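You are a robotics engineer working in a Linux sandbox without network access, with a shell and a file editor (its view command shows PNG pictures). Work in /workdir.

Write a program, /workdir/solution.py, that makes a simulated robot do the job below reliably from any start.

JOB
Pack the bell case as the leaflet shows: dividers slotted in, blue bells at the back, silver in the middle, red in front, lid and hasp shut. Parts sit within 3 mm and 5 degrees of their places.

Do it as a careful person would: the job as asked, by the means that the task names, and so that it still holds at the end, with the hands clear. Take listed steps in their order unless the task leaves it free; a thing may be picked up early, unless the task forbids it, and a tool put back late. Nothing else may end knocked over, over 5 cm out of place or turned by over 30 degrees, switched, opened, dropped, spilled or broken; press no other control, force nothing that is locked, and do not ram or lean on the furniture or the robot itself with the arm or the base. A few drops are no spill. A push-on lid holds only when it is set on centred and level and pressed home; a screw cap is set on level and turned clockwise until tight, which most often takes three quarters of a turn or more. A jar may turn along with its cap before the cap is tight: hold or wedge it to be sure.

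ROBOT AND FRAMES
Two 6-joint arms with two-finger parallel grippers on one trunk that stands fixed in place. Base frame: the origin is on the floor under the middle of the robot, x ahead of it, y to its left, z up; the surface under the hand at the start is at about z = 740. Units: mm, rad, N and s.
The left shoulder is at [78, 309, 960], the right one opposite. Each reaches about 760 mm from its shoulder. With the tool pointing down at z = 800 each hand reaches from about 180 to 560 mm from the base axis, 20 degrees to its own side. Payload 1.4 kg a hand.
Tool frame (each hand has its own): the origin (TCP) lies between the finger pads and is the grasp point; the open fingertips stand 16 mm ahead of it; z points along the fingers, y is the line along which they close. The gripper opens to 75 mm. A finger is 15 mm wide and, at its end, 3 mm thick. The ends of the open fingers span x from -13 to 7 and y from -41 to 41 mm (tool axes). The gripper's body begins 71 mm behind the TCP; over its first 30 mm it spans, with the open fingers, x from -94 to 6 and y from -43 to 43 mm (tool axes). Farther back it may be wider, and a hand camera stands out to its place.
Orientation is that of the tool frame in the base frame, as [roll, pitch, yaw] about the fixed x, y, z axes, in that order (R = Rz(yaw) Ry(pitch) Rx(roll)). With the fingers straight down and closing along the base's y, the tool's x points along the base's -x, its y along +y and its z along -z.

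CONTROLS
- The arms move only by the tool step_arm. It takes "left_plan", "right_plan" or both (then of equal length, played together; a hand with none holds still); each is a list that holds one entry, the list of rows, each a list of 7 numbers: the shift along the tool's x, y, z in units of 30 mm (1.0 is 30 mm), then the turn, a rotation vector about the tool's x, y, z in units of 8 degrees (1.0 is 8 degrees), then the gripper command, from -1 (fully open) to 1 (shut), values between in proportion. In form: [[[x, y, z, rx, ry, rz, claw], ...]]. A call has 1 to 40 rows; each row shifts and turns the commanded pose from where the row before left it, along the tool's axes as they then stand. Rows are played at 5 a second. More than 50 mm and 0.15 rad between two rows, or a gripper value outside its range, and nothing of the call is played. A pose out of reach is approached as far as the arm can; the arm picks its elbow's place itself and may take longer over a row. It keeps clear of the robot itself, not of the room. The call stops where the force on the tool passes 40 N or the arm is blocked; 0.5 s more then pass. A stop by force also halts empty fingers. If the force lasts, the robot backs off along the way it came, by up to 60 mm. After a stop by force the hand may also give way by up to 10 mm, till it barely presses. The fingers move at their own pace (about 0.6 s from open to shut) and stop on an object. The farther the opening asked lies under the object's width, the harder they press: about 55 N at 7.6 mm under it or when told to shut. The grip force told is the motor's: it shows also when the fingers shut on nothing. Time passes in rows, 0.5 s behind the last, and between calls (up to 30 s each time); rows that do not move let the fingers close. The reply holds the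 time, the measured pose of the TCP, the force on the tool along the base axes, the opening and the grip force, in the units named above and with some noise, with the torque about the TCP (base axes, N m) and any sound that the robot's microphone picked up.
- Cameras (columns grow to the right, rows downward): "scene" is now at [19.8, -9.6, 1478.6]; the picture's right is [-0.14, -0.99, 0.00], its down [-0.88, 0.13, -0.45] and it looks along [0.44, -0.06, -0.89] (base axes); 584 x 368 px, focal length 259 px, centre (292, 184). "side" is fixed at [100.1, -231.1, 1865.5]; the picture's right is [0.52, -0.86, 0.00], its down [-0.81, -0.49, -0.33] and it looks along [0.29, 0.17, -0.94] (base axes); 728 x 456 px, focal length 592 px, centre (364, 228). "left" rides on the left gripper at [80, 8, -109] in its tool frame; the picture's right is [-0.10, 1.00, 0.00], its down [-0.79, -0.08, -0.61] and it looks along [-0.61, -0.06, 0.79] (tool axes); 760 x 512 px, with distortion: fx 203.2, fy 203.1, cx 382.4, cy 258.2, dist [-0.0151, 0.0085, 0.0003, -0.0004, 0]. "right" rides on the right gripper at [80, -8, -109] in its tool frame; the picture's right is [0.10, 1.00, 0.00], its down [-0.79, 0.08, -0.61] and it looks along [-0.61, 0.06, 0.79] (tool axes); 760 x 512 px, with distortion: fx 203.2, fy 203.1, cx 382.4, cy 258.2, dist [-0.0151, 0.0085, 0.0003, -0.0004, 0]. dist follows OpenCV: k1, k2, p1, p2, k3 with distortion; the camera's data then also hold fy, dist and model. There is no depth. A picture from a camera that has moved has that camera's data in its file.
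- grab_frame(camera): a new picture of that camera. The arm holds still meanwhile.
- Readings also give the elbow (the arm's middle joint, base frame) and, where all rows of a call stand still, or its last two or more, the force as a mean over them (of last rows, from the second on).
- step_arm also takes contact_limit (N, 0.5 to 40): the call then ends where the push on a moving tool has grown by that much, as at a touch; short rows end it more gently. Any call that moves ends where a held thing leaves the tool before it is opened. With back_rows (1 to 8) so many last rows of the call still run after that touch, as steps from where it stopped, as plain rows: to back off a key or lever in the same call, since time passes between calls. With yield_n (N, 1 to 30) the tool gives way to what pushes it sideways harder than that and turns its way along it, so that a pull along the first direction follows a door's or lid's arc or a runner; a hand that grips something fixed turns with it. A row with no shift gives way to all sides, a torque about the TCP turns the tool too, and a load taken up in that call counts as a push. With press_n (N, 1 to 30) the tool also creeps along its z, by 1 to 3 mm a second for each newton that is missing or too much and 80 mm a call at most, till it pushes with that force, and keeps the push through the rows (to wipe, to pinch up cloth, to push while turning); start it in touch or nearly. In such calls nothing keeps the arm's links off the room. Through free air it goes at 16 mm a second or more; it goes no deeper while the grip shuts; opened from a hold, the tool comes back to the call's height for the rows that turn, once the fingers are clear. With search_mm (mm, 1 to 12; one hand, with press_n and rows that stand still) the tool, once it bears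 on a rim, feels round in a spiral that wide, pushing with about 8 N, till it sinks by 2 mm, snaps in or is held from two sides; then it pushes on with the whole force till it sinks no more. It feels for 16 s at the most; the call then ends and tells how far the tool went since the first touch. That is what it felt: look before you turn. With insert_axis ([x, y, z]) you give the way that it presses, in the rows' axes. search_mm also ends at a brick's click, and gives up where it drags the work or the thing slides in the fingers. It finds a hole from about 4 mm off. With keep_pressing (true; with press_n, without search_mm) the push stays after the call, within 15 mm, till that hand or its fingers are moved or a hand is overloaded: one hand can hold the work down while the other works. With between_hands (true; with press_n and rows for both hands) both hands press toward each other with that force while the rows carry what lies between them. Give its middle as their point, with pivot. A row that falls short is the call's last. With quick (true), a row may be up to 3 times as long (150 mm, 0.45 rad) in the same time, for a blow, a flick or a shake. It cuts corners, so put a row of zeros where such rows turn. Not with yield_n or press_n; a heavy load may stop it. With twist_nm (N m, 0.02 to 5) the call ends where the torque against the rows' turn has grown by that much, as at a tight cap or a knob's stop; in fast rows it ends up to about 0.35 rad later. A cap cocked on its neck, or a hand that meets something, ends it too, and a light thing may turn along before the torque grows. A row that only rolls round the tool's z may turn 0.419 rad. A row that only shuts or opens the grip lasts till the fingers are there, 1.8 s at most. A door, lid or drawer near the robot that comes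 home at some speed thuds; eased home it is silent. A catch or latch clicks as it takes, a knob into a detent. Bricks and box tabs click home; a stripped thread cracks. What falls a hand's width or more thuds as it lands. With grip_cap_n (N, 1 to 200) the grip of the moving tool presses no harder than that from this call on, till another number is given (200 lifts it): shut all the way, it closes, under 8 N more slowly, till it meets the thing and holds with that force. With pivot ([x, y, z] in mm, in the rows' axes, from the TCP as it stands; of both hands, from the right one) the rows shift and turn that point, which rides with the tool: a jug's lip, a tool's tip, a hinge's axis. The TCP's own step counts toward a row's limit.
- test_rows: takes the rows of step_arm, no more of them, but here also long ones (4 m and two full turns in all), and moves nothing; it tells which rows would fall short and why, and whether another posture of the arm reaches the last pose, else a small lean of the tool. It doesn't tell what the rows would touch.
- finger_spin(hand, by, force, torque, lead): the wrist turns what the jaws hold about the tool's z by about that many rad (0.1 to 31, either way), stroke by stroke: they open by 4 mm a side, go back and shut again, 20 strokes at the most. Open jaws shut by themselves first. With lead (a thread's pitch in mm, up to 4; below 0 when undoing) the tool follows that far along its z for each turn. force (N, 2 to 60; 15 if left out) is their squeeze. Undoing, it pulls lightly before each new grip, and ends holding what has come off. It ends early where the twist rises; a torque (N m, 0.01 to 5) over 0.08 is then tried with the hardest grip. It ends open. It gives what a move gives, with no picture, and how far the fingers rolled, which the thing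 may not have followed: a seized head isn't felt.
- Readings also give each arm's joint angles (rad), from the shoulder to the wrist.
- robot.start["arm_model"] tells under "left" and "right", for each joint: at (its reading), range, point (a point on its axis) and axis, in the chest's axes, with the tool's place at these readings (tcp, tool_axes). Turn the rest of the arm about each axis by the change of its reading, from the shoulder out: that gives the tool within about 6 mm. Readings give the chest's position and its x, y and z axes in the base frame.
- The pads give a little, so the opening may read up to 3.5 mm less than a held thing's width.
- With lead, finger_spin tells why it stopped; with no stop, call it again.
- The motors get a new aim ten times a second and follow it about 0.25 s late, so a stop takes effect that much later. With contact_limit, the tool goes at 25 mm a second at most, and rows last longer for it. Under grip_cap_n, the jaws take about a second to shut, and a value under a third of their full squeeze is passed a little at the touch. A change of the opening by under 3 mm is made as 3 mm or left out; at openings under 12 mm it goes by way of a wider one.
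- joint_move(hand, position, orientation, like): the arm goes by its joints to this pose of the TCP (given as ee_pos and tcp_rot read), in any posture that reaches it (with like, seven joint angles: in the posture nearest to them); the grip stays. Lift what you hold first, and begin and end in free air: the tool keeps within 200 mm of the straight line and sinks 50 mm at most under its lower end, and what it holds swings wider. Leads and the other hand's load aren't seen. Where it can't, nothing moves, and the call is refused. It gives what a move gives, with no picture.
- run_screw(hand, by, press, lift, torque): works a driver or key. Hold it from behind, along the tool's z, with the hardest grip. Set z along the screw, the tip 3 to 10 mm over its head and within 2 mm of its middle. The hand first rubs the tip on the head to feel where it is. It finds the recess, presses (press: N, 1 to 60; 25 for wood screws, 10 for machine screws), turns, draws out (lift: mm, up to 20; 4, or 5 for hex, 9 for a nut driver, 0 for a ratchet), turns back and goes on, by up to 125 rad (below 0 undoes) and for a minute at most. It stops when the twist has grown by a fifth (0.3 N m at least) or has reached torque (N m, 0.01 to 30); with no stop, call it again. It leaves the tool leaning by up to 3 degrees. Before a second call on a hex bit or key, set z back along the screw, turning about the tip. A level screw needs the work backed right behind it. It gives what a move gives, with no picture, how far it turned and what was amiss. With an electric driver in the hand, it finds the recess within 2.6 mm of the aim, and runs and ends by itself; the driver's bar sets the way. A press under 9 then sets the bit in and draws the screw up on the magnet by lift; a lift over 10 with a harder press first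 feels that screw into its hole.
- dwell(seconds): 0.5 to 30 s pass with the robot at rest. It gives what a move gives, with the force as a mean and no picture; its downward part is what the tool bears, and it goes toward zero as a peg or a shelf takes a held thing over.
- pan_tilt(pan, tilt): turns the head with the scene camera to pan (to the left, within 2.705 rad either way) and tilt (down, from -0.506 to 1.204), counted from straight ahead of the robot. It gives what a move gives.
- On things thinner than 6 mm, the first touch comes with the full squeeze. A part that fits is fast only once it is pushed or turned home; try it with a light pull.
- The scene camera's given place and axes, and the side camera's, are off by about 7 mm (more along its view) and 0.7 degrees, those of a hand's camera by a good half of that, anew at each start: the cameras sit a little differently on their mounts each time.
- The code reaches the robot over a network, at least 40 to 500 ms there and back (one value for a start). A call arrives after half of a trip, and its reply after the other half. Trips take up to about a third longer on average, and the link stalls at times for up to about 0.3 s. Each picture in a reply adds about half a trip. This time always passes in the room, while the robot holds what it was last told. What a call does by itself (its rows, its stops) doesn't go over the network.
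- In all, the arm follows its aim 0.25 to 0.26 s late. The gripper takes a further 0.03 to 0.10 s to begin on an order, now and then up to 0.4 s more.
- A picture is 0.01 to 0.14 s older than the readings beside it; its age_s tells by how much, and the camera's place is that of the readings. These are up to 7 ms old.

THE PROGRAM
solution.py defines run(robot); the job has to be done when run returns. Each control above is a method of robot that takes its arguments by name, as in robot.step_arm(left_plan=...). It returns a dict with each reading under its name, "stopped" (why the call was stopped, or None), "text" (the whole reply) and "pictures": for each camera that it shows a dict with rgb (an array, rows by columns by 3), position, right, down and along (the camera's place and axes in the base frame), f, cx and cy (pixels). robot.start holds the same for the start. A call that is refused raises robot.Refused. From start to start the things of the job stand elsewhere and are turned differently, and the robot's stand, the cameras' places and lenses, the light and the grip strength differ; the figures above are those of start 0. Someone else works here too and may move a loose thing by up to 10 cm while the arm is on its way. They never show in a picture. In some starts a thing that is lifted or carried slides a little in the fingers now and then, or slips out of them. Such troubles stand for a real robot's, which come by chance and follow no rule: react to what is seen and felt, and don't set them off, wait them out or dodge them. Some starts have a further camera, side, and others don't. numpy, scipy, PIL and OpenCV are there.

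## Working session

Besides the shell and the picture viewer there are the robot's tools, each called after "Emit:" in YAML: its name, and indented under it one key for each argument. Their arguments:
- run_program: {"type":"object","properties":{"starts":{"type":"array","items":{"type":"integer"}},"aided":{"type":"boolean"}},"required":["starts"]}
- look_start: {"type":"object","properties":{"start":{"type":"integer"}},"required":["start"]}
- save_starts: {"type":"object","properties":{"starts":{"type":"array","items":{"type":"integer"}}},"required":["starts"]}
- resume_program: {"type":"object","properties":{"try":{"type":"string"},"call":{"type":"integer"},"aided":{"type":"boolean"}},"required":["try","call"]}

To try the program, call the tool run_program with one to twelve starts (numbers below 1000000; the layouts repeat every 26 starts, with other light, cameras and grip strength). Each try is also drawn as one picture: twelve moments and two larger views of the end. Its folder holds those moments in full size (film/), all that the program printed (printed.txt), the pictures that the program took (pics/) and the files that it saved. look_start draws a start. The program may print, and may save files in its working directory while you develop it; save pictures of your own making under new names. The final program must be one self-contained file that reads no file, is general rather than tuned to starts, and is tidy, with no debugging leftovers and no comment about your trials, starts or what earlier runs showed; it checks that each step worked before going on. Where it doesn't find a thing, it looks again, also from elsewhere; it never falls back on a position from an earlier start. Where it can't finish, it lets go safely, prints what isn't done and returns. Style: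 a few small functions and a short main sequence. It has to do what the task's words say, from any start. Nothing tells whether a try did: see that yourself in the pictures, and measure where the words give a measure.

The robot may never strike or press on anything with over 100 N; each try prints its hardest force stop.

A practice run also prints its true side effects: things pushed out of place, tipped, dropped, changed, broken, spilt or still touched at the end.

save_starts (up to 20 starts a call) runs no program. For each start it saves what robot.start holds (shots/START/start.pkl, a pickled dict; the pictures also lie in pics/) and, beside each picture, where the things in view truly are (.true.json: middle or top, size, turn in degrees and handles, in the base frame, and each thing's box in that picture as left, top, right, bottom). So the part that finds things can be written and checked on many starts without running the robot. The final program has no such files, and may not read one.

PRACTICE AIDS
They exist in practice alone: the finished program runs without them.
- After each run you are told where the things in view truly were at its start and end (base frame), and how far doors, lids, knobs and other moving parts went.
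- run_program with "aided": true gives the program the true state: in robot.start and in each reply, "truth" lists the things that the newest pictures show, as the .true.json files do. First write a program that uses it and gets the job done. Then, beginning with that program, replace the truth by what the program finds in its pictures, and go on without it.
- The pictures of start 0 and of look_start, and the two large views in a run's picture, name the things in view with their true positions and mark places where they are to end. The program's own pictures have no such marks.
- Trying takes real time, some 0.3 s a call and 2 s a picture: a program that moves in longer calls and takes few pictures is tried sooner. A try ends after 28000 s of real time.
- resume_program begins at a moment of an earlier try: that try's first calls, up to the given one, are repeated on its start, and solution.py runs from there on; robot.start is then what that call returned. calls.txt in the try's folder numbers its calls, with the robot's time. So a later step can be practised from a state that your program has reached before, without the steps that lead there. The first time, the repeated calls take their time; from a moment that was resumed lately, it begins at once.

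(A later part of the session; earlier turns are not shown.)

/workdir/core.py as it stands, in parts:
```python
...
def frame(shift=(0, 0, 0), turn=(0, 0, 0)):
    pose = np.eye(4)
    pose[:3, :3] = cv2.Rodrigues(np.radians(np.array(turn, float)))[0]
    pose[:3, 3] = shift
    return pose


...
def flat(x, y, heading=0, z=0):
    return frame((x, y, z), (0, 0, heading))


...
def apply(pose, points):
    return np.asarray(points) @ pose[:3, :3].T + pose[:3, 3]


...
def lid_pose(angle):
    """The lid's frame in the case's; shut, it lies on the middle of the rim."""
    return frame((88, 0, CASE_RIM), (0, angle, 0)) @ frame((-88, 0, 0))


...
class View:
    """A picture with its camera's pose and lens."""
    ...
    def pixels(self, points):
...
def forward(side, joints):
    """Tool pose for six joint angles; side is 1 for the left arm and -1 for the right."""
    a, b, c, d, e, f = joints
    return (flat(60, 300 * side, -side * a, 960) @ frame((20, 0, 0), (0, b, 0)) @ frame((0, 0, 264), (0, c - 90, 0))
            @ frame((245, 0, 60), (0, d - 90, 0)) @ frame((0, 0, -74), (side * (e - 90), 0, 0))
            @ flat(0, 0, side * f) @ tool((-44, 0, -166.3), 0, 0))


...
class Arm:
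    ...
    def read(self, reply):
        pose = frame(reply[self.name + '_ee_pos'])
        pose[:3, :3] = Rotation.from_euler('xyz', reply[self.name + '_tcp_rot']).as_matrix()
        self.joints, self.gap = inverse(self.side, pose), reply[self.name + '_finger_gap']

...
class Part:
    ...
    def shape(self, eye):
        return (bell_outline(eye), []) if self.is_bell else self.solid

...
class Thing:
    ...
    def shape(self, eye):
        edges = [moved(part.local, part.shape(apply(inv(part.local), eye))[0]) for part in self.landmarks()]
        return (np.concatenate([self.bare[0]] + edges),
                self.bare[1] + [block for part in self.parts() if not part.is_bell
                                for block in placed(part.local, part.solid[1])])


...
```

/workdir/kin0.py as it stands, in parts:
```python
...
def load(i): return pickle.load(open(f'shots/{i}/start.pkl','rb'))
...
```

```bash
cd /workdir && cat src/10_geometry.py src/20_shapes.py src/30_vision.py
```

```text
"""Packs the bell case: dividers, bells by colour, lid and hasp.

The head camera finds the case, the divider rack and the bell tray roughly. The hand cameras then
fit edge models to them, which both places them exactly and calibrates the arms. Units are mm and
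degrees. A thing's frame stands on the table, with x away from the robot and y to its left.
"""
from collections import Counter
from itertools import product
from types import SimpleNamespace

import cv2
import numpy as np
from numpy.linalg import inv, norm
from scipy.spatial.transform import Rotation

TABLE = 740.0


class Trouble(Exception):
    """A step did not work out."""


# ---------------------------------------------------------------- geometry

def frame(shift=(0, 0, 0), turn=(0, 0, 0)):
    pose = np.eye(4)
    pose[:3, :3] = cv2.Rodrigues(np.radians(np.array(turn, float)))[0]
    pose[:3, 3] = shift
    return pose


def twist(six):
    return frame(six[:3], six[3:])


def untwist(pose):
    return np.r_[pose[:3, 3], Rotation.from_matrix(pose[:3, :3]).as_rotvec(degrees=True)]


def flat(x, y, heading=0, z=0):
    return frame((x, y, z), (0, 0, heading))


def up(height):
    return frame((0, 0, height))


def tool(place, heading, tilt):
    """Hand pose with the fingers leaning from straight down toward the heading."""
    return frame(place, (0, 0, heading)) @ frame(turn=(0, 180 - tilt, 0))


def apply(pose, points):
    return np.asarray(points) @ pose[:3, :3].T + pose[:3, 3]


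def unit(vectors):
    return vectors / (norm(vectors, axis=-1, keepdims=True) + 1e-9)


def box(low, high, pose=np.eye(4)):
    low, high = np.array(low, float), np.array(high, float)
    return pose @ frame((low + high) / 2), np.abs(high - low) / 2


def placed(pose, boxes):
    return [(pose @ middle, half) for middle, half in boxes]


def hidden(eye, points, boxes):
    """Which points cannot be seen from the eye."""
    blocked = np.zeros(len(points), bool)
    for middle, half in boxes:
        start = apply(inv(middle), eye)
        way = apply(inv(middle), points) - start + 1e-9
        one, other = (0.15 - half - start) / way, (half - 0.15 - start) / way
        enter, leave = np.minimum(one, other).max(1), np.maximum(one, other).min(1)
        blocked |= (enter < leave) & (enter < 1) & (leave > 0)
    return blocked


def clearance(points, boxes):
    """Least distance from the points to the boxes, below zero inside one."""
    return min([(np.abs(apply(inv(middle), points)) - half).max(-1).min() for middle, half in boxes],
               default=np.inf)


# ---------------------------------------------------------------- shapes
# An edge sample holds its point, its tangent, a side and the change of colour toward that side.

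ANY, LIGHTER, GREENER, REDDER = (0, 0, 0), (1, 1, 1), (-1, 3, -1), (2, -1, 0)
CASE_FLOOR, CASE_RIM, TRAY_FLOOR = 8.5, 56.0, 6.0
LONG, SHORT, DIVIDER_HEIGHT = 85.5, 76.5, 42.2
BELL_Z = [0, 2.5, 5, 8, 11, 15, 20, 25, 29, 33, 35.5, 37.3, 38.3, 44, 47, 51, 55, 70, 75.5, 79, 83.6, 84.6]
BELL_R = [20.5, 20.5, 18.8, 17.6, 16.55, 15.4, 14.5, 14.1, 13.5, 11.7, 9.2, 6.4, 5, 4.2, 4.3, 5.3, 6.05, 6.2, 5.3, 6.2, 3.8, 0]
BELL_MIDDLE, HANDLE, SKIRT, COLOURS = np.array([0, 0, 42]), 70, 22, ('blue', 'silver', 'red')
BELL_BOXES = [box((-14, -14, 0), (14, 14, 33)), box((-6, -6, 33), (6, 6, 84))]


def line(start, end, side, change, step=6):
    start, end = np.array(start, float), np.array(end, float)
    count = max(1, int(norm(end - start) / step))
    return np.array([[start + (end - start) * (i + 0.5) / count, unit(end - start), side, change]
                     for i in range(count)])


def ring(half_x, half_y, z, change, step=6):
    """A level rectangle, with the change of colour toward its outside."""
    return np.concatenate([edge for s in (1, -1) for edge in (
        line((-half_x, s * half_y, z), (half_x, s * half_y, z), (0, s, 0), change, step),
        line((s * half_x, -half_y, z), (s * half_x, half_y, z), (s, 0, 0), change, step))])


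def walls(half_x, half_y, height, thick):
    return [wall for s in (1, -1) for wall in (
        box((-half_x, s * half_y, 0), (half_x, s * (half_y - thick), height)),
        box((s * half_x, -half_y, 0), (s * (half_x - thick), half_y, height)))]


def moved(pose, edges):
    out = edges.copy()
    out[:, :3] = edges[:, :3] @ pose[:3, :3].T
    out[:, 0] += pose[:3, 3]
    return out


def lid_pose(angle):
    """The lid's frame in the case's; shut, it lies on the middle of the rim."""
    return frame((88, 0, CASE_RIM), (0, angle, 0)) @ frame((-88, 0, 0))


def hasp_pose(lid, angle):
    """The hasp's frame in the case's; shut, it hangs straight down from its pivot."""
    return lid_pose(lid) @ frame((-87.2, 0, 12.2), (0, angle, 0))


def hasp_shape(_):
    edges = [line((-1, y, -2), (-1, y, -46), (0, y, 0), ANY, 2) for y in (12.9, -12.9)]
    return np.concatenate(edges + [line((x, -13, -46), (x, 13, -46), (0, 0, -1), ANY, 2) for x in (0, -7.3)]), []


def shut_case_shape():
    edges = [ring(85.5, 94.5, 0, LIGHTER), ring(85.5, 94.5, 103.6, ANY)]
    edges += [line((x, y, 0), (x, y, 103.6), (x, y, 0), ANY) for x, y in product((85.5, -85.5), (94.5, -94.5))]
    return np.concatenate(edges), [box((-85.5, -94.5, 0), (85.5, 94.5, 103.6))]


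def case_shape():
    edges = [ring(85.5, 94.5, CASE_RIM, ANY), ring(78, 87, CASE_RIM, GREENER), ring(78, 87, 7.8, (-1, -1, -1), 9),
             ring(85.4, 94.4, 0, LIGHTER), moved(lid_pose(100), ring(85.5, 94.5, 0, LIGHTER))]
    edges += [line((-85.5, s * 94.5, 0), (-85.5, s * 94.5, CASE_RIM), (-1, s, 0), LIGHTER) for s in (1, -1)]
    boxes = walls(85.4, 94.4, CASE_RIM, 7.4)
    for quarter, (slot, wall) in enumerate([(26.25, 87), (29.25, 78)] * 2):
        turn = flat(0, 0, 90 * quarter)
        for x, s in product((slot, -slot), (1, -1)):
            boxes.append(box((x + s * 1.8, wall - 5.4, 0), (x + s * 5.8, wall, 54), turn))
            edges += [moved(turn, line((x + s * off, wall - 5.4, 10), (x + s * off, wall - 5.4, 46), (s * side, 0, 0),
                                       GREENER, 9)) for off, side in ((1.8, 1), (5.8, -1))]
    return np.concatenate(edges), boxes


def rack_shape():
    edges = [ring(90, 99.8, 13.3, ANY), ring(90, 99.8, 0, LIGHTER), ring(85.4, 95.2, 13.3, REDDER)]
    return np.concatenate(edges), walls(90, 99.8, 13.3, 4.6)


def tray_shape():
    edges = [ring(119.8, 119.8, 13.6, (-1, 0, 1)), ring(119.8, 119.8, 0, LIGHTER), ring(115.3, 115.3, 13.6, (1, 0, -1)),
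             ring(115.3, 115.3, TRAY_FLOOR, (-1, -1, -1))]
    return np.concatenate(edges), walls(119.8, 119.8, 13.6, 4.5)


def divider_shape(half):
    """A divider lies along x, with the origin in the middle of its lower edge."""
    top = DIVIDER_HEIGHT
    edges = [line((3 - half, s * 1.25, top), (half - 3, s * 1.25, top), (0, -s, 0), REDDER) for s in (1, -1)]
    for e, s in product((1, -1), (1, -1)):
        edges.append(line((e * half, s * 1.25, 3), (e * half, s * 1.25, top - 3), (-e, -s, 0), REDDER))
    return np.concatenate(edges), [box((-half, -1.25, 0), (half, 1.25, top))]


def bell_outline(eye):
    """The silhouette and the bright rings of an upright bell at the origin."""
    def surface(z, angle):
        z, angle = np.broadcast_arrays(z, angle + np.arctan2(eye[1], eye[0]))
        outward = np.c_[np.cos(angle), np.sin(angle), 0 * angle]
        return outward * np.interp(z, BELL_Z, BELL_R)[:, None] + np.outer(z, (0, 0, 1)), outward

    z = np.r_[1:33:2.0, 33:38, 39:78:2.5, 78:84.7:0.5]
    slope = np.gradient(np.interp(z, BELL_Z, BELL_R), z)
    cosine = (np.interp(z, BELL_Z, BELL_R) + slope * (eye[2] - z)) / np.hypot(*eye[:2])
    z, slope, cosine = (value[np.abs(cosine) < 1] for value in (z, slope, cosine))
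    edges = []
    for sign in (1, -1):
        points, outward = surface(z, sign * np.arccos(cosine))
        sides = outward - np.outer(slope, (0, 0, 1))
        edges.append(np.stack([points, unit(np.cross(sides, eye - points)), sides, 0 * points], 1))
    arcs = [(0, 0, np.linspace(-3, 3, 36))] + [(z + side, -side, np.linspace(-1.1, 1.1, 8))
                                               for z in (13, 27.8) for side in (1, -1)]
    for z, side, angles in arcs:
        points, outward = surface(z, angles)
        edges.append(np.stack([points, np.cross(outward, (0, 0, 1)), 0 * points + (0, 0, side) if side else outward,
                               0 * points + (abs(side), abs(side), 0)], 1))
    edges = np.concatenate(edges)
    rays = edges[:, :1] + unit(eye - edges[:, :1]) * np.arange(0, 90, 1.5)[:, None]
    return edges[(norm(rays[..., :2], axis=-1) > np.interp(rays[..., 2], BELL_Z, BELL_R, 0, 0) - 0.15).all(1)]


def tipped(heading, tilt):
    """A bell that is tipped over its rim toward a heading, with its middle above the origin."""
    height = BELL_R[0] * np.sin(np.radians(tilt)) + BELL_MIDDLE[2] * np.cos(np.radians(tilt))
    return flat(0, 0, heading, height) @ frame(turn=(0, tilt, 0)) @ frame(-BELL_MIDDLE)


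def finger_edges(gap, side):
    """Edges of the open gripper in its tool frame; the two hands are mirror images."""
    chains = [(-1, (-1, 1, 1), (-15.8, 0, 3.9), (-53.9, -2.55, -38.1)),
              (1, (-1, -1, 1), (-15.2, 0, 3.9), (-44.6, 1.93, -28.1)),
              (-1, (0, -1, 0), (5.4, -3.75, 8.9), (5.55, -7.4, -12.1), (5.8, -22.9, -50.1)),
              (1, (0, 1, 0), (5.4, 3.75, 8.9), (5.55, 7.4, -12.1), (5.55, 21.6, -46.1)),
              (1, (0, 1, 0), (3.7, 24.6, -54.1), (3.45, 24.8, -65.1)),
              (-1, (0, -1, 0), (6.1, -24.2, -62.6), (-26.9, -24, -62.8)),
              (1, (0, 0, 1), (6.1, -12, -64.2), (6.1, -30, -64.2)),
              (0, (0, 0, 1), (-0.9, -25, -70.8), (-0.9, -3, -70.8))]
    edges = np.concatenate([moved(frame((0, finger * gap / 2, 0)), line(start, end, outside, LIGHTER, 2))
                            for finger, outside, *points in chains for start, end in zip(points, points[1:])])
    return moved(np.diag([1.0, side, 1, 1]), edges)


def hand_boxes(gap):
    """What the gripper hides from its own camera."""
    return [box((-150, -gap / 2 - wide, -200), (9, gap / 2 + wide, front))
            for wide, front in ((7, 19), (16, -12), (28, -32))]


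# ---------------------------------------------------------------- vision

GAMMA = 2.2


def sample(image, pixels):
    """An image's values at a two-dimensional array of pixels."""
    return cv2.remap(image, np.float32(pixels), None, cv2.INTER_LINEAR, borderMode=cv2.BORDER_REPLICATE)


class View:
    """A picture with its camera's pose and lens."""

    def __init__(self, picture):
        self.light = cv2.GaussianBlur(np.asarray(picture['rgb'], np.float32) ** GAMMA, (0, 0), 0.6)
        self.image = self.light ** (1 / GAMMA)
        self.focal = np.array([picture['f'], picture.get('fy', picture['f'])])
        self.centre = np.array([picture['cx'], picture['cy']]) - 0.5
        self.dist = picture.get('dist', np.zeros(5))
        self.pose = frame(picture['position'])
        self.pose[:3, :3] = Rotation.from_matrix(np.c_[picture['right'], picture['down'], picture['along']]).as_matrix()

    def pixels(self, points):
        local = apply(inv(self.pose), points)
        x, y = (local[..., i] / np.maximum(local[..., 2], 1) for i in (0, 1))
        k1, k2, p1, p2, _ = self.dist
        r = np.minimum(x * x + y * y, 6)
        bulge = 1 + k1 * r + k2 * r * r
        return np.stack([x * bulge + 2 * p1 * x * y + p2 * (r + 2 * x * x),
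                         y * bulge + 2 * p2 * x * y + p1 * (r + 2 * y * y)], -1) * self.focal + self.centre

    def colours(self, pixels):
        return sample(self.image, pixels)

    def shows(self, points, blocks=()):
        pixels = self.pixels(points)
        inside = ((pixels > 3) & (pixels < np.array(self.image.shape[1::-1]) - 4)).all(1)
        return inside & ~hidden(self.pose[:3, 3], points, blocks)

    def across(self, edges):
        """Pixels of edge samples, and their normals toward the named side."""
        pixels = self.pixels(edges[:, 0])
        normals = unit(self.pixels(edges[:, 0] + 0.5 * edges[:, 1]) - pixels)[:, ::-1] * (1, -1)
        toward = ((self.pixels(edges[:, 0] + 0.5 * edges[:, 2]) - pixels) * normals).sum(1)
        return pixels, normals * np.where(toward < 0, -1, 1)[:, None]

    def steps(self, pixels, normals, changes, radius):
        """Offsets and strengths of the clearest colour steps along each normal."""
        offsets = np.arange(-radius - 1, radius + 1.01, 0.5)
        rays = pixels[:, None] + offsets[:, None] * normals[:, None]
        light = sum(sample(self.light, rays + k * normals[:, None, ::-1] * (1, -1)) for k in (-1.5, 0, 1.5)) / 3
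        profile = light ** (1 / GAMMA)
        rise = (profile[:, 2:] - profile[:, :-2])[:, 1:-1]
        size = norm(light[:, 2:] - light[:, :-2], axis=2)
        before, here, after = size[:, :-2], size[:, 1:-1], size[:, 2:]
        where = offsets[2:-2] + 0.25 * np.clip((before - after) / np.minimum(before - 2 * here + after, -1e-6), -1, 1)
        peak = (here >= before) & (here > after) & ((rise * changes[:, None]).sum(2) >= 0)
        contrast = (norm(rise, axis=2) / (profile[:, 2:-2].mean(2) + 40)) ** 2
        strength = peak * contrast / (contrast + 0.12 ** 2)
        best = np.argsort(-strength, 1)[:, :3 + int(radius) // 5]
        return np.take_along_axis(where, best, 1), np.take_along_axis(strength, best, 1)


def fit(view, shape, pose_at, size, blocks, starts=150):
    """Lays a shape's edges onto the picture; returns the best x and how well it matches (0 to 1).

    pose_at(x) is the shape's pose for `size` unknowns x, each expected to be about 0 +- 1.
    shape(eye) gives its edges and boxes; blocks are other boxes that hide it.
    """
    x, chance = np.zeros(size), np.random.default_rng(0)
    for scatter, count, widths in ((1, starts, (4, 3, 3, 2, 2, 1.5, 1.5, 1, 1, 0.7)),
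                                   (0.2, starts // 5 + 1, (2, 2, 1.5, 1, 1, 0.7)), (0, 1, (1, 0.7, 0.7, 0.7))):
        pose = pose_at(x)
        local, own = shape(apply(inv(pose), view.pose[:3, 3]))
        local = local[view.shows(apply(pose, local[:, 0]), placed(pose, own) + list(blocks))]
        if len(local) < 8:
            return x, 0.0
        pixels, normals = view.across(moved(pose, local))
        slopes = np.stack([((view.pixels(apply(pose_at(x + 0.01 * e), local[:, 0])) - pixels) * normals).sum(1) / 0.01
                           for e in np.eye(size)], 1)
        radius = min(55, 4 + 3 * scatter * np.percentile(norm(slopes, axis=1), 75))
        where, strength = view.steps(pixels, normals, local[:, 3], radius)
        where = where + (slopes @ x)[:, None]
        squares = (slopes[:, :, None] * slopes[:, None]).reshape(len(slopes), -1)
        tries = x + scatter * chance.normal(size=(count, size)) * (np.arange(count) > 0)[:, None]
        for width in widths:
            weights = strength * np.exp(-0.5 * ((where - (tries @ slopes.T)[..., None]) / width) ** 2)
            aims, weights = where[np.arange(len(where)), weights.argmax(2)], weights.max(2)
            tries = np.linalg.solve((weights @ squares).reshape(count, size, size) + np.eye(size),
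                                    ((weights * aims) @ slopes)[..., None])[..., 0]
        best = (weights.sum(1) - 0.5 * (tries ** 2).sum(1)).argmax()
        x = tries[best]
    return x, weights[best].mean()


def grid(x, y, reach_x, reach_y, step, z=TABLE):
    return np.array(list(product(x + np.arange(-reach_x, reach_x + 1, step),
                                 y + np.arange(-reach_y, reach_y + 1, step), [z])), float)


def peaks(found, apart, count):
    """The best of some rows (score, x, y, ...) that lie apart from each other."""
    found, best = np.array(found), []
    while len(found) and len(best) < count:
        best.append(found[found[:, 0].argmax()])
        found = found[norm(found[:, 1:3] - best[-1][1:3], axis=1) > apart]
    return best


def table_cues(view):
    """Maps, from 0 to 1, of the colours that mark each thing, judged against the table's own colour."""
    wood = np.median(view.colours(view.pixels(grid(500, 130, 200, 430, 10)[None]))[0], 0)
    red, green, blue = np.log((view.image + 8) / (wood + 8)).transpose(2, 0, 1)
    felt = (green - red > 0.2) & (blue - green < 0.12) & (green < -0.2)
    lining = (red - green > 0.25) & (blue - green > 0.1)
    rim = cv2.morphologyEx(red - blue, cv2.MORPH_TOPHAT, np.ones((5, 5))) * (cv2.blur(green, (7, 7)) > -0.6)
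    return {'rack': cv2.morphologyEx(np.float32(felt), cv2.MORPH_CLOSE, np.ones((11, 11))),
            'case': np.float32(0.6 * ((red - green > 0.1) & (green < -0.3)) + 0.4 * lining),
            'tray': cv2.dilate(np.clip(rim / 0.12, 0, 1), np.ones((2, 2)))}


def search_table(view, cue, marks, surround):
    """Some (x, y, heading) at which many marks fall on the cue and few of their surround."""
    cue = cv2.GaussianBlur(cue, (0, 0), 1)

    def match(places, headings):
        scores = [sample(cue, view.pixels(places[:, None] + apply(flat(0, 0, heading), points))).mean(1) * weight
                  for heading in headings for points, weight in ((marks, 1), (surround, -0.7))]
        scores = np.add(scores[::2], scores[1::2])
        return np.c_[scores.max(0), places[:, :2], headings[scores.argmax(0)]]

    return [max(map(tuple, match(grid(x, y, 14, 14, 2), heading + np.arange(-8, 9))))[1:]
            for score, x, y, heading in peaks(match(grid(420, 70, 220, 530, 10), np.arange(-56, 57, 8)), 50, 4)
            if score > 0.2]


def search_bells(view, stands, step, blocks):
    """Scores and poses of likely bells, best first; each of the stands is shifted by up to half a step."""
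    light = view.image.mean(2, keepdims=True) + 40
    dx, dy = (cv2.Sobel(view.image, cv2.CV_32F, *order) / 4 / light for order in ((1, 0), (0, 1)))
    xx, xy, yy = (dx * dx).sum(2), (dx * dy).sum(2), (dy * dy).sum(2)
    grain = np.dstack([xx - yy, 2 * xy]) / (xx + yy + 0.1 ** 2)[..., None]
    shifts, poses, found = grid(0, 0, step / 2 - 1, step / 2 - 1, step / 13, 0), [], []
    for pose in stands:
        if not view.shows(apply(pose, [(0, 0, 36), (0, 0, 75)]), blocks).any():
            continue
        edges = moved(pose, bell_outline(apply(inv(pose), view.pose[:3, 3])))
        u, v = view.across(edges)[1].T
        pixels = np.float32(view.pixels(edges[:, 0] + shifts[:, None]))
        scores = (cv2.remap(grain, pixels, None, cv2.INTER_LINEAR) * np.c_[u * u - v * v, 2 * u * v]).sum(2).mean(1)
        poses.append(frame(shifts[scores.argmax()]) @ pose)
        found.append((scores.max(), *apply(poses[-1], BELL_MIDDLE)[:2], len(found)))
    return [(score, poses[int(index)]) for score, _, _, index in peaks(found, 30, 12)]


def blueness(colours):
    return np.log((colours[..., 2] + 8) / (colours[..., 0] + 8))


def bell_colour(view, pose, tint):
    """The colour of the skirt on the side that faces the camera, judged against the table's blueness."""
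    eye = apply(inv(pose), view.pose[:3, 3])
    angles = np.arctan2(eye[1], eye[0]) + np.linspace(-1, 1, 9)
    skirt = apply(pose, [np.r_[np.interp(z, BELL_Z, BELL_R) * np.array([np.cos(a), np.sin(a)]), z]
                         for z in np.r_[3:10:2, 17:26:2, 31, 33] for a in angles])
    low, high = np.percentile(blueness(view.colours(view.pixels(skirt[None]))), (15, 85)) - tint
    note('colour', low, high)
    return 'silver' if max(high, -low) < 0.43 else 'blue' if high > -low else 'red'
```

```bash
cd /workdir && cat build.py x_slip.py dev.py sub.py nt.sh ev.py; ls runs | tail -8
```

```text
import glob,sys
src=''.join(open(f).read() for f in sorted(glob.glob('/workdir/src/*.py'))).rstrip()+'\n'
open('/workdir/core.py','w').write(src)
mode=sys.argv[1] if len(sys.argv)>1 else ''
if mode=='final': open('/workdir/solution.py','w').write(src)
if mode=='dev':
    extra=open(sys.argv[2]).read() if len(sys.argv)>2 else ''
    open('/workdir/solution.py','w').write(src+'\n\nimport sys; sys.path.insert(0,"/workdir"); import dev\n'+extra+'\n_run=run\ndef run(robot):\n    dev.hook(globals()); _run(dev.Logged(robot))\n')
def tru(table):
    r=table.robot.grab_frame(camera='scene')['truth']; t=next((t for t in r if t['name']=='souvenir bell tray'),None)
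    fix=table.tray.pose@inv(flat(*t['centre'][:2],(t['yaw']+45)%90-45,740)) if t else np.eye(4)
    return [(t['name'][0],t['tilt'],apply(fix,t['centre']).round().astype(int).tolist()) for t in r if t['name'].endswith('souvenir bell')]
def run(robot):
    table = Table(robot); rng=np.random.default_rng(int(robot.start['left_ee_pos'][0]*10))
    for arm in table.arms: arm.go(tool((240, 480 * arm.side, 960), 0, 0))
    prepare(table); conf=confirm
    def confirm2(table,arm,bell):
        ok=conf(table,arm,bell); m=apply(bell.pose,BELL_MIDDLE); t=min(tru(table),key=lambda t:norm(m-t[2])); note('   is',ok,str(t),norm(m-t[2])); return ok
    globals()['confirm']=confirm2; table.parts=[p for p in table.parts if p.is_bell]
    for colour,x in (('blue', 52.5), ('silver', 0), ('red', -52.5)):
      for y in (58.5,0,-58.5):
        place=flat(x,y,0,CASE_FLOOR)
        arm,part,h,t=choose(table,colour,place)
        try:
            pick(table,arm,part,h,t)
            a=rng.uniform(0,6.28); lean=rng.uniform(8,22)
            arm.go(frame(arm.pose[:3,3]-(0,0,rng.uniform(10,50)))@frame(turn=(lean*np.cos(a),lean*np.sin(a),0))@frame(-arm.pose[:3,3])@arm.pose)
            arm.grip(26)
        except Trouble as e: print(e)
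        recover(table); T=[t for t in tru(table) if all(norm(apply(p.pose,BELL_MIDDLE)-t[2])>8 for p in table.parts)]
        note('TRUTH',str(T)); n=robot.n
        try: attempt(table,pack,colour,place)
        except Trouble as e: print('FAILED',n,T,e); table.missing=lambda:[]; return
        print(n,T,'calls',robot.n-n)
"""Development only: logs every call of the robot with its reply into log.pkl."""
import pickle, numpy as np
class Logged:
    def __init__(s, robot):
        s._r = robot; s.start = robot.start; s.Refused = robot.Refused; s._f = open('log.pkl', 'wb'); s.n = 0
        if 'left' not in robot.start.get('pictures', {}) or 'left_ee_pos' not in robot.start:
            s.start = dict(robot.dwell(seconds=1)); s.start['pictures'] = {c: robot.grab_frame(camera=c)['pictures'][c] for c in ('left', 'right')}
        s._put('start', {}, s.start)
    def _put(s, name, kw, r):
        pickle.dump((name, kw, r), s._f); s._f.flush()
    def __getattr__(s, name):
        fn = getattr(s._r, name)
        def call(**kw):
            r = fn(**kw); s._last = r; s.n += 1; s._put(name, kw, r); return r
        return call
def read(path):
    out = []
    with open(path + '/log.pkl', 'rb') as f:
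        while True:
            try: out.append(pickle.load(f))
            except EOFError: return out
def shots(path):
    """[(call number, camera, picture, last readings)]"""
    out = []; last = None
    for i, (name, kw, r) in enumerate(read(path)):
        if 'left_ee_pos' in r: last = r
        if name == 'grab_frame':
            for c, p in r['pictures'].items(): out.append((i, c, p, last))
    return out

CUR=[None]
_oi=Logged.__init__
def _ni(s,robot): _oi(s,robot); CUR[0]=s; s.loud=0
Logged.__init__=_ni
def note(*w):
    f=lambda x: np.array2string(np.asarray(x,float),precision=1,suppress_small=True,max_line_width=200,floatmode='fixed') if isinstance(x,(np.ndarray,list,tuple)) else '%.2f'%x if isinstance(x,float) else str(x)
    line='%3d '%(CUR[0].n if CUR[0] else 0)+' '.join(map(f,w))
    if CUR[0] is None or getattr(CUR[0],'loud',0): print(line)
    else: open('notes.txt','a').write(line+'\n')
def hook(g): g['note']=note
class Replay:
    """plays back a log: for checking vision offline (valid as long as the calls stay the same in kind)"""
    class Refused(Exception): pass
        s.L=read(path); s.start=s.L[0][2]; s.n=0; s.loud=1; CUR[0]=s
    def __getattr__(s,name):
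        def call(**kw):
            if name=='grab_frame':
                while s.L[s.n+1][0]!='grab_frame': s.n+=1
            elif s.L[s.n+1][0]=='grab_frame': return next(r for n,k,r in s.L[s.n::-1] if 'left_ee_pos' in r)
            s.n+=1; return s.L[s.n][2]
        return call
def sub(p,a,b):
    p='/workdir/src/'+[f for f in __import__('os').listdir('/workdir/src') if f.startswith(str(p))][0]
    s=open(p).read(); assert s.count(a)==1,(p,a,s.count(a)); open(p,'w').write(s.replace(a,b))
def between(p,a,b,new):
    p='/workdir/src/'+[f for f in __import__('os').listdir('/workdir/src') if f.startswith(str(p))][0]
    s=open(p).read(); assert s.count(a)==1,(p,a,s.count(a)); i=s.index(a); j=s.index(b,i) if b else len(s); open(p,'w').write(s[:i]+new+s[j:])
#!/bin/bash
# nt.sh run from to : the notes of a run without the routine lines
awk -v a=$2 -v b=$3 '$1>=a && $1<=b' runs/$1/notes.txt | grep -v " colour \| bell [bsr]\| look \| spot \| hover " | awk '!($2=="stray" && $3+$4<0.62) && !($2=="travel" && $5>8)' | cut -c1-150
"""placement errors from the truth in an aided log"""
import sys,dev,numpy as np,glob
from core import *
np.set_printoptions(suppress=True,linewidth=200,precision=1,floatmode='fixed')
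def casepose(T):
    c=next(t for t in T if t['name']=='bell case'); return flat(*c['centre'][:2],c['yaw']+90,740)@frame((4,0,0))
def errors(T):
    C=casepose(T); out={}
    for t in T:
        q=apply(inv(C),t['centre'])
        if t['name'].endswith('souvenir bell') and abs(q[0])<80 and abs(q[1])<90:
            k=(int(round(q[0]/52.5)),int(round(q[1]/58.5))); out[k]=(t['name'][0],q[0]-52.5*k[0],q[1]-58.5*k[1],q[2]-50.2,t['tilt'])
    return out
if __name__=='__main__':
  for d in sum([sorted(glob.glob(a)) for a in sys.argv[1:]],[]):
    L=dev.read(d); E={}
    for n,k,r in L:
        if n=='grab_frame' and any(t['name']=='bell case' for t in r.get('truth',[])): E.update(errors(r['truth']))
    print(d,' '.join('%s(%.1f,%.1f)'%v[:3]+('' if abs(v[3])<1.2 and v[4]<2 else '!z%.0f t%.0f'%v[3:]) for k,v in sorted(E.items(),reverse=True)))
026_start14
026_start2
026_start6
026_start8
027_start3
027_start8
028_start3
028_start8
```

```bash
cd /workdir && cat runs/028_start8/printed.txt runs/028_start3/printed.txt | cut -c1-250; grep -n "TROUBLE" runs/028_start*/notes.txt | cut -c1-200
```

```text
151 the right arm fell short [array([241., 480., 960.]), array([ 220., -138.,  951.])]
40 [('b', 94, [509, -114, 763])] calls 166
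227 [('b', 12, [356, -280, 791])] calls 49
372 the right arm fell short [array([239., 482., 960.]), array([ 245., -114.,  939.])]
297 [('b', 94, [511, -133, 763]), ('s', 0, [359, -367, 782])] calls 128
445 [('s', 100, [376, -430, 753]), ('r', 0, [401, -459, 782])] calls 94
559 [('s', 0, [444, -198, 788])] calls 51
630 [('s', 0, [523, -306, 788])] calls 34
741 the right arm fell short [array([239., 483., 960.]), array([ 200., -429.,  940.])]
FAILED 684 [('r', 95, [340, -193, 762])] the right arm fell short
39 [('b', 0, [382, -83, 788])] calls 39
100 [('b', 100, [264, -367, 753])] calls 108
stopped in row 7 (right hand): the held thing left the tool; the commanded pose is now the measured one
228 [('b', 0, [462, -143, 788])] calls 41
336 stopped in row 14 (right hand): the arm was blocked (forearm on something outside); the commanded pose is now the measured one [array([241., 481., 961.]), array([468., -68., 798.])]
563 a silver bell was not found [array([513., 414., 890.]), array([ 246., -487.,  965.])]
730 a silver bell was not found [array([506., 413., 890.]), array([ 243., -484.,  962.])]
933 a silver bell was not found [array([472., 388., 890.]), array([ 242., -485.,  964.])]
FAILED 290 [('s', 100, [395, -85, 758])] a silver bell was not found
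runs/028_start3/notes.txt:619:336 TROUBLE stopped in row 14 (right hand): the arm was blocked (forearm on something outside); the commanded pose is now the measured one
runs/028_start3/notes.txt:1184:563 TROUBLE a silver bell was not found
runs/028_start3/notes.txt:1695:730 TROUBLE a silver bell was not found
runs/028_start3/notes.txt:2251:933 TROUBLE a silver bell was not found
runs/028_start8/notes.txt:264:151 TROUBLE the right arm fell short
runs/028_start8/notes.txt:589:372 TROUBLE the right arm fell short
runs/028_start8/notes.txt:1184:741 TROUBLE the right arm fell short
```

```bash
cd /workdir && cat > why.py <<'E'
import sys,dev,numpy as np
L=dev.read('runs/'+sys.argv[1])
for i,(n,k,r) in enumerate(L):
    t=r.get('text','')
    if n=='step_arm' and (r.get('stopped') or 'out of reach' in t):
        print(i,[l for l in t.split('\n') if 'reach' in l or 'stop' in l.lower() or 'block' in l][:3], np.round(r['right_ee_pos']), np.round(np.degrees(r['right_joint angles'])), np.round(r['left_ee_pos']))
E
python3 why.py 028_start8 | cut -c1-500; python3 why.py 028_start3 | cut -c1-500
```

```text
151 ['right hand out of reach, approached as far as the arm can: row 5 (row 5: joint 4 at its end (1 is at the shoulder); short by 8.0 mm and 0.0 rad)'] [ 218. -139.  947.] [ 74.  25.   0. 106.  87. 122. -31.] [251. 483. 954.]
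372 ['right hand out of reach, approached as far as the arm can: row 9 (row 9: joint 4 at its end (1 is at the shoulder); short by 2.0 mm and 0.052 rad)'] [ 243. -120.  937.] [ 72.  33.   0. 100.  88. 127. -31.] [254. 484. 961.]
741 ['right hand out of reach, approached as far as the arm can: row 7 (row 7: joint 4 at its end (1 is at the shoulder); short by 7.0 mm and 0.0 rad)'] [ 203. -432.  942.] [-72.  24.   0. 112.  88.  62.  28.] [254. 484. 961.]
744 ['right hand out of reach, approached as far as the arm can: row 5 (row 5: joint 4 at its end (1 is at the shoulder); short by 4.0 mm and 0.07 rad)'] [ 203. -431.  940.] [-70.  24.   0. 110.  88.  64.  27.] [253. 484. 960.]
219 ['stopped in row 7 (right hand): the held thing left the tool; the commanded pose is now the measured one'] [ 462. -139.  887.] [ 14.  23.   0. 103.  29.  57. -49.] [239. 488. 959.]
336 ['stops so far: 1', 'stopped in row 14 (right hand): the arm was blocked (forearm on something outside); the commanded pose is now the measured one'] [467. -64. 804.] [ 31.  48.   0.  77.  44. 103.  45.] [242. 486. 960.]
```

```bash
cd /workdir && ./nt.sh 028_start3 290 340 | grep -v "measure bell" | head -50; cat at.py lay.py | head -70
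```

```text
290 TRUTH [('s', 100, [395, -85, 758])]
292 stray 0.30 0.35 [367.6 -35.3 758.7] 105.12
292 stray 0.28 0.58 [390.0 -84.2 762.5] 101.11
298 confirm silver [43.4 35.6 43.9] [393.7 -84.2 753.9] 98.73 True
299    is True ('s', 100, [395, -85, 758]) 4.35
299 stand right -2.73 0 135 70 0
299 stand right 8.34 0 95 70 5
301 measure red 0.37 [-0.5 -0.1  0.0  0.0  0.0  0.0]
303 measure red 0.40 [ 0.2  1.2 -3.4  0.0  0.0  0.0]
307 grip 11.20 [ 0.4  0.0 -0.6  0.1  0.2  0.2]
308 aside 13.99 32 [  60.0 -240.0    0.0]
308 travel right 3 5.55 14.10
318 stray 0.57 0.53 [ 444.6 -383.0  777.7] 0.20
318 stray 0.40 0.34 [ 430.6 -383.0  785.2] 16.76
330 confirm red [53.2 41.0 52.8] [ 445.6 -383.0  775.3] 0.37 True
331    is True ('r', 0, [446, -384, 782]) 1.05
331 stand right 0.70 -12 105 70 0
333 measure silver 0.38 [ 2.7 -2.1 -1.5 -0.2  0.7  0.0]
335 measure silver 0.35 [ 1.0 -0.2 -1.4  0.0  0.5  0.0]
336 TROUBLE stopped in row 14 (right hand): the arm was blocked (forearm on something outside); the commanded pose is now the measured one
339 travel right 1 -9.39 -11.39
"""replays a run up to a call and returns (module, table)"""
import sys,dev,numpy as np,importlib.util,io,contextlib
def at(d,n,src=None):
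    sp=importlib.util.spec_from_file_location('sol',src or d+'/solution.py'); S=importlib.util.module_from_spec(sp); sp.loader.exec_module(S)
    R=dev.Replay(d); R._last={'text':'','left_force':0,'right_force':0}; T=[]
    oi=S.Table.__init__
    def ni(s,r): oi(s,r); T.append(s)
    S.Table.__init__=ni
    def note(*w):
        if R.n>=n and w[0]!='look': raise IndexError
    S.note=note
    try:
        with contextlib.redirect_stdout(io.StringIO()): (getattr(S,'_run',None) or S.run)(R)
    except IndexError: pass
    return S,T[0],R
import json,pickle,numpy as np,core
from core import *
class Fake:
    def __init__(s,n): s.start=pickle.load(open(f'/workdir/shots/{n}/start.pkl','rb'))
def truth(n):
    import glob
    out={}
    for f in sorted(glob.glob(f'/workdir/shots/{n}/pics/*.true.json')):
        for t in json.load(open(f))['things']: out[(t['name'],tuple(t['centre']))]=t
    return list(out.values())
def layout(n):
    T=truth(n); tb=Table(Fake(n))
    def g(name): return next(t for t in T if t['name']==name)
    c=g('bell case'); h=(c['yaw']+90+180)%360-180; tb.state[tb.case.slots]=[*apply(flat(*c['centre'][:2],h),(4,0,0))[:2],h]
    D=[t for t in T if t['name'].endswith(' divider')]; tb.state[tb.rack.slots]=[*np.mean([t['centre'] for t in D],0)[:2],(D[0]['yaw']+180)%180-90]
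    B=[t for t in T if t['name'].endswith('souvenir bell')]; tb.state[tb.tray.slots]=[*np.mean([t['centre'] for t in B],0)[:2],(np.median([(t['yaw']+45)%90 for t in B])-45)]
    for t in T:
        if t['name'].endswith('souvenir bell'):
            q=apply(inv(tb.tray.pose),t['centre']); tb.parts.append(Part(t['name'].split()[0],tb.tray,flat(q[0],q[1],0,6)))
    return tb
```

```bash
cd /workdir && python3 - <<'E'
import dev,numpy as np
from core import *
np.set_printoptions(suppress=True,precision=1,linewidth=200)
L=dev.read('runs/028_start3')
for i in range(330,340):
    n,k,r=L[i]
    if 'right_ee_pos' in r: print(i,n,np.round(r['right_ee_pos']),np.round(np.degrees(r['right_joint angles'])),r['right_elbow'],r['right_force'],r['stopped'])
T=[r['truth'] for n,k,r in L[:336] if 'truth' in r and n=='grab_frame' and 'scene' in r['pictures']][-1]
for t in T: print(t['name'],np.round(t['centre']),t.get('yaw'),t.get('tilt'),t.get('size'))
print(L[0][2].keys())
print(L[0][2].get('arm_model',{}).get('right'))
E
```

```text
332 step_arm [419. -86. 862.] [ 32.  48.   0.  64.  73. 103.  45.] [243.1, -185.9, 1137.2] [-2.5, -3.4, -1.4] None
334 step_arm [437. -80. 818.] [ 31.  50.   0.  69.  60. 103.  45.] [249.9, -185.2, 1130.1] [0.5, -1.1, 5.3] None
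336 step_arm [467. -64. 804.] [ 31.  48.   0.  77.  44. 103.  45.] [245.0, -189.9, 1136.9] [1.4, -0.3, 1.2] stopped in row 14 (right hand): the arm was blocked (forearm on something outside); the commanded pose is now the measured one
337 step_arm [466. -66. 804.] [ 31.  48.   0.  77.  44. 103.  45.] [245.0, -189.9, 1136.9] [-0.6, -1.4, -0.5] None
338 step_arm [466. -66. 804.] [ 31.  48.   0.  77.  44. 103.  45.] [245.0, -189.9, 1136.9] [-0.4, -0.9, -0.1] None
339 step_arm [460. -66. 904.] [ 31.  43.   0.  61.  66. 103.  45.] [232.1, -195.9, 1152.1] [0.4, -1.2, -1.4] None
bell case [430. 127. 768.] -111.0 0 [189.0, 179.0, 56.0]
long divider [465. 477. 767.] -55.0 0 [171.0, 2.0, 42.0]
short divider [399. 432. 767.] -55.0 180 [153.0, 2.0, 42.0]
long divider [432. 454. 767.] -55.0 0 [171.0, 2.0, 42.0]
short divider [366. 409. 767.] -55.0 180 [153.0, 2.0, 42.0]
blue souvenir bell [462.  52. 790.] 6.0 0 [40.0, 42.0, 84.0]
blue souvenir bell [482. 107. 790.] -150.0 0 [40.0, 42.0, 84.0]
blue souvenir bell [503. 162. 790.] 105.0 0 [40.0, 42.0, 84.0]
silver souvenir bell [391. -83. 758.] 72.0 100 [40.0, 42.0, 84.0]
silver souvenir bell [ 460. -215.  788.] 90.0 0 [40.0, 42.0, 84.0]
silver souvenir bell [ 385. -140.  788.] 90.0 0 [40.0, 42.0, 84.0]
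red souvenir bell [ 385. -215.  788.] 90.0 0 [40.0, 42.0, 84.0]
red souvenir bell [ 446. -380.  782.] 19.0 0 [40.0, 42.0, 84.0]
red souvenir bell [ 306. -150.  788.] -149.0 0 [40.0, 42.0, 84.0]
divider tray [415. 443. 753.] -55.0 0 [200.0, 180.0, 26.0]
souvenir bell tray [ 385. -140.  747.] -90.0 0 [240.0, 240.0, 14.0]
dict_keys(['stopped', 'text', 'clock', 'left_ee_pos', 'left_tcp_rot', 'left_force', 'left_wrist_torque', 'left_finger_gap', 'left_grip_force', 'left_joint angles', 'left_elbow', 'right_ee_pos', 'right_tcp_rot', 'right_force', 'right_wrist_torque', 'right_finger_gap', 'right_grip_force', 'right_joint angles', 'right_elbow', 'chest position', 'chest axes', 'head pan, tilt', 'truth', 'pictures', 'arm_model'])
{'at': [-0.50335, 0.08273, 0.0, 1.68477, 1.36589, 1.58319, -0.50161], 'range': [[-2.58309, 3.01942], [-1.53589, 2.05949], [0.0, 0.0], [0.03491, 3.05433], [-1.53589, 1.53589], [0.03491, 3.10669], [-2.05949, 2.05949]], 'point': [[60.0, -300.0, -40.9], [77.5, -309.6, 0.0], [77.5, -309.6, 0.0], [96.6, -320.1, 263.1], [317.4, -441.7, 274.1], [352.5, -461.0, 200.4], [318.0, -442.5, 164.8]], 'axis': [[0.0, 0.0, 1.0], [0.4823, 0.876, 0.0], [0.0, 0.0, 0.0], [0.4823, 0.876, 0.0], [0.4823, 0.876, 0.0], [-0.876, 0.4823, -0.0083], [0.0012, -0.0149, -0.9999]], 'slides': [False, False, False, False, False, False, False], 'tcp': [274.1, -444.4, 33.7], 'tool_axes': [[-1.0, 0.0018, -0.0013], [0.0018, 0.9999, -0.0149], [0.0012, -0.0149, -0.9999]]}
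```

```bash
cd /workdir && python3 - <<'E'
import dev,numpy as np
from core import *
np.set_printoptions(suppress=True,precision=1,linewidth=200)
L=dev.read('runs/028_start3')
def wrist(side,j):
    a,b,c,d=j[:4]
    return (flat(60, 300 * side, -side * a, 960) @ frame((20, 0, 0), (0, b, 0)) @ frame((0, 0, 264), (0, c - 90, 0))@ frame((245, 0, 60), (0, d - 90, 0)) @ frame((0, 0, -74)))
C=flat(430,127,-21,740)@frame((4,0,0))
lid=C@lid_pose(100)
for i in (332,334,336):
    r=L[i][2]; j=np.degrees(r['right_joint angles'])[[0,1,3,4,5,6]]
    W=wrist(-1,j); print(i,W[:3,3], forward(-1,j)[:3,3])
    print(apply(inv(W)@lid,[(-85.5,-94.5,0),(-85.5,-94.5,48)]))
    print('tool',apply(inv(forward(-1,j))@lid,[(-85.5,-94.5,0),(-85.5,-94.5,48)]))
# overlay of the wrist frame on start pictures
import pickle,cv2
S=pickle.load(open('shots/0/start.pkl','rb'))
out=[]
for cam in ('scene','side'):
    v=View(S['pictures'][cam]); im=cv2.resize(np.array(S['pictures'][cam]['rgb'])[...,::-1],None,fx=3,fy=3,interpolation=cv2.INTER_CUBIC)
    for name,side in (('left',1),('right',-1)):
        j=np.degrees(S[name+'_joint angles'])[[0,1,3,4,5,6]]; W=wrist(side,j)
        for p in product((-35,0,40,80),(-32,32),(0,)):
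            q=(v.pixels(apply(W,[p]))[0]+.5)*3; cv2.circle(im,tuple(q.astype(int)),3,(0,0,255),-1)
        c=((v.pixels(W[None,:3,3])[0]+.5)*3).astype(int); 
        pad=cv2.copyMakeBorder(im,300,300,300,300,cv2.BORDER_CONSTANT); out.append(pad[c[1]+100:c[1]+500,c[0]+100:c[0]+500])
cv2.imwrite('v/wrist.png',np.hstack([o for o in out if o.shape[:2]==(400,400)]))
E
```

```text
332 [ 450.9  -56.6 1027.9] [418.2 -86.5 861.6]
[[ 82.   12.4 -55. ]
 [111.  -25.3 -61.1]]
tool [[ -83.9   75.8 -115.7]
 [-129.4   71.7 -101. ]]
334 [458.9 -59.3 987.1] [437.  -79.7 817.7]
[[ 71.7  20.  -21.1]
 [100.6 -17.3 -29.8]]
tool [[ -78.    67.6 -150.1]
 [-122.8   63.4 -133.5]]
336 [460.5 -61.  975.4] [467.1 -64.7 803.5]
[[ 68.2  22.7 -22.8]
 [ 95.1 -14.5 -36.9]]
tool [[ -73.1   67.4 -149.1]
 [-115.5   62.9 -127.1]]
```

View /workdir/v/wrist.png

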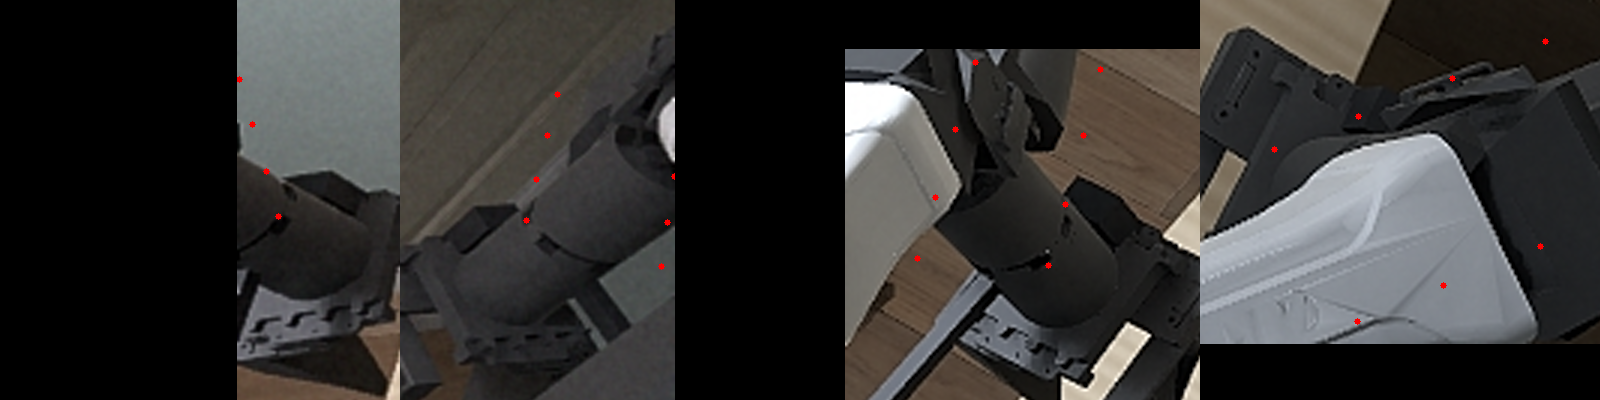

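```bash
cd /workdir && cat slips.py; python3 slips.py 2>&1 | tail -30 | cut -c1-220; cat t5.py | head -40
```

```text
import sys,dev,glob,numpy as np
np.set_printoptions(precision=0,suppress=True,linewidth=200)
for d in sum([sorted(glob.glob(a)) for a in sys.argv[1:]],[]):
    try: L=dev.read(d)
    except Exception: continue
    for i,(n,k,r) in enumerate(L):
        if n=='step_arm' and r['stopped'] and 'left' in r['stopped'].replace('left hand','').replace('left tool','').replace('left arm',''):
            arm='left' if 'left_plan' in k else 'right'
            j=max(j for j in range(i) if L[j][0]=='step_arm' and arm+'_plan' in L[j][1] and L[j][1][arm+'_plan'][0][-1][6]<0.9)+1; g=L[j][2]
            p=max(j for j in range(i) if L[j][0]=='step_arm')
            print(d,i,'grip call',j,arm,'grip at',np.array(g[arm+'_ee_pos']),'stop at',np.array(r[arm+'_ee_pos']),'dt %.1f'%(r['clock']-g['clock']),'rows',len(k[arm+'_plan'][0]),r['stopped'][:70], 'thud' in r['text'])
import sys,time
from lay import *
def plan_all(n):
    tb=layout(n)
    for x in (26.25,-26.25): tb.parts.append(Part('long',tb.case,flat(x,0,90,CASE_FLOOR))); tb.parts[-1].packed=True
    for y in (-29.25,29.25): tb.parts.append(Part('short',tb.case,flat(0,y,0,CASE_FLOOR))); tb.parts[-1].packed=True
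    out=[]
    for colour,x in (('blue',52.5),('silver',0),('red',-52.5)):
        for y in (58.5,0,-58.5):
            place=flat(x,y,0,CASE_FLOOR)
            for hop in range(4):
                arm,part,h,t=choose(tb,colour,place); holder,pl=part.bound
                a=best_heading(tb,arm,part,part.pose,t); b=best_heading(tb,arm,part,holder.pose@pl,t)
                r=lambda P,hh: tb.room(arm,[P@grasp_pose(part,hh,t),up(48)@P@grasp_pose(part,hh,t),up(96)@P@grasp_pose(part,hh,t)],hand_points(26),part)
                out.append('%s%s%d:%.0f/%.0f'%('>' if holder is not tb.case else '',arm.name[0],t,min(r(part.pose,a[1]),30),min(r(holder.pose@pl,b[1]),30)))
                part.holder,part.local=holder,pl
                if holder is tb.case: part.packed=True; break
    print(n,' '.join(out),flush=True)
for n in sys.argv[1:]: plan_all(int(n))
```

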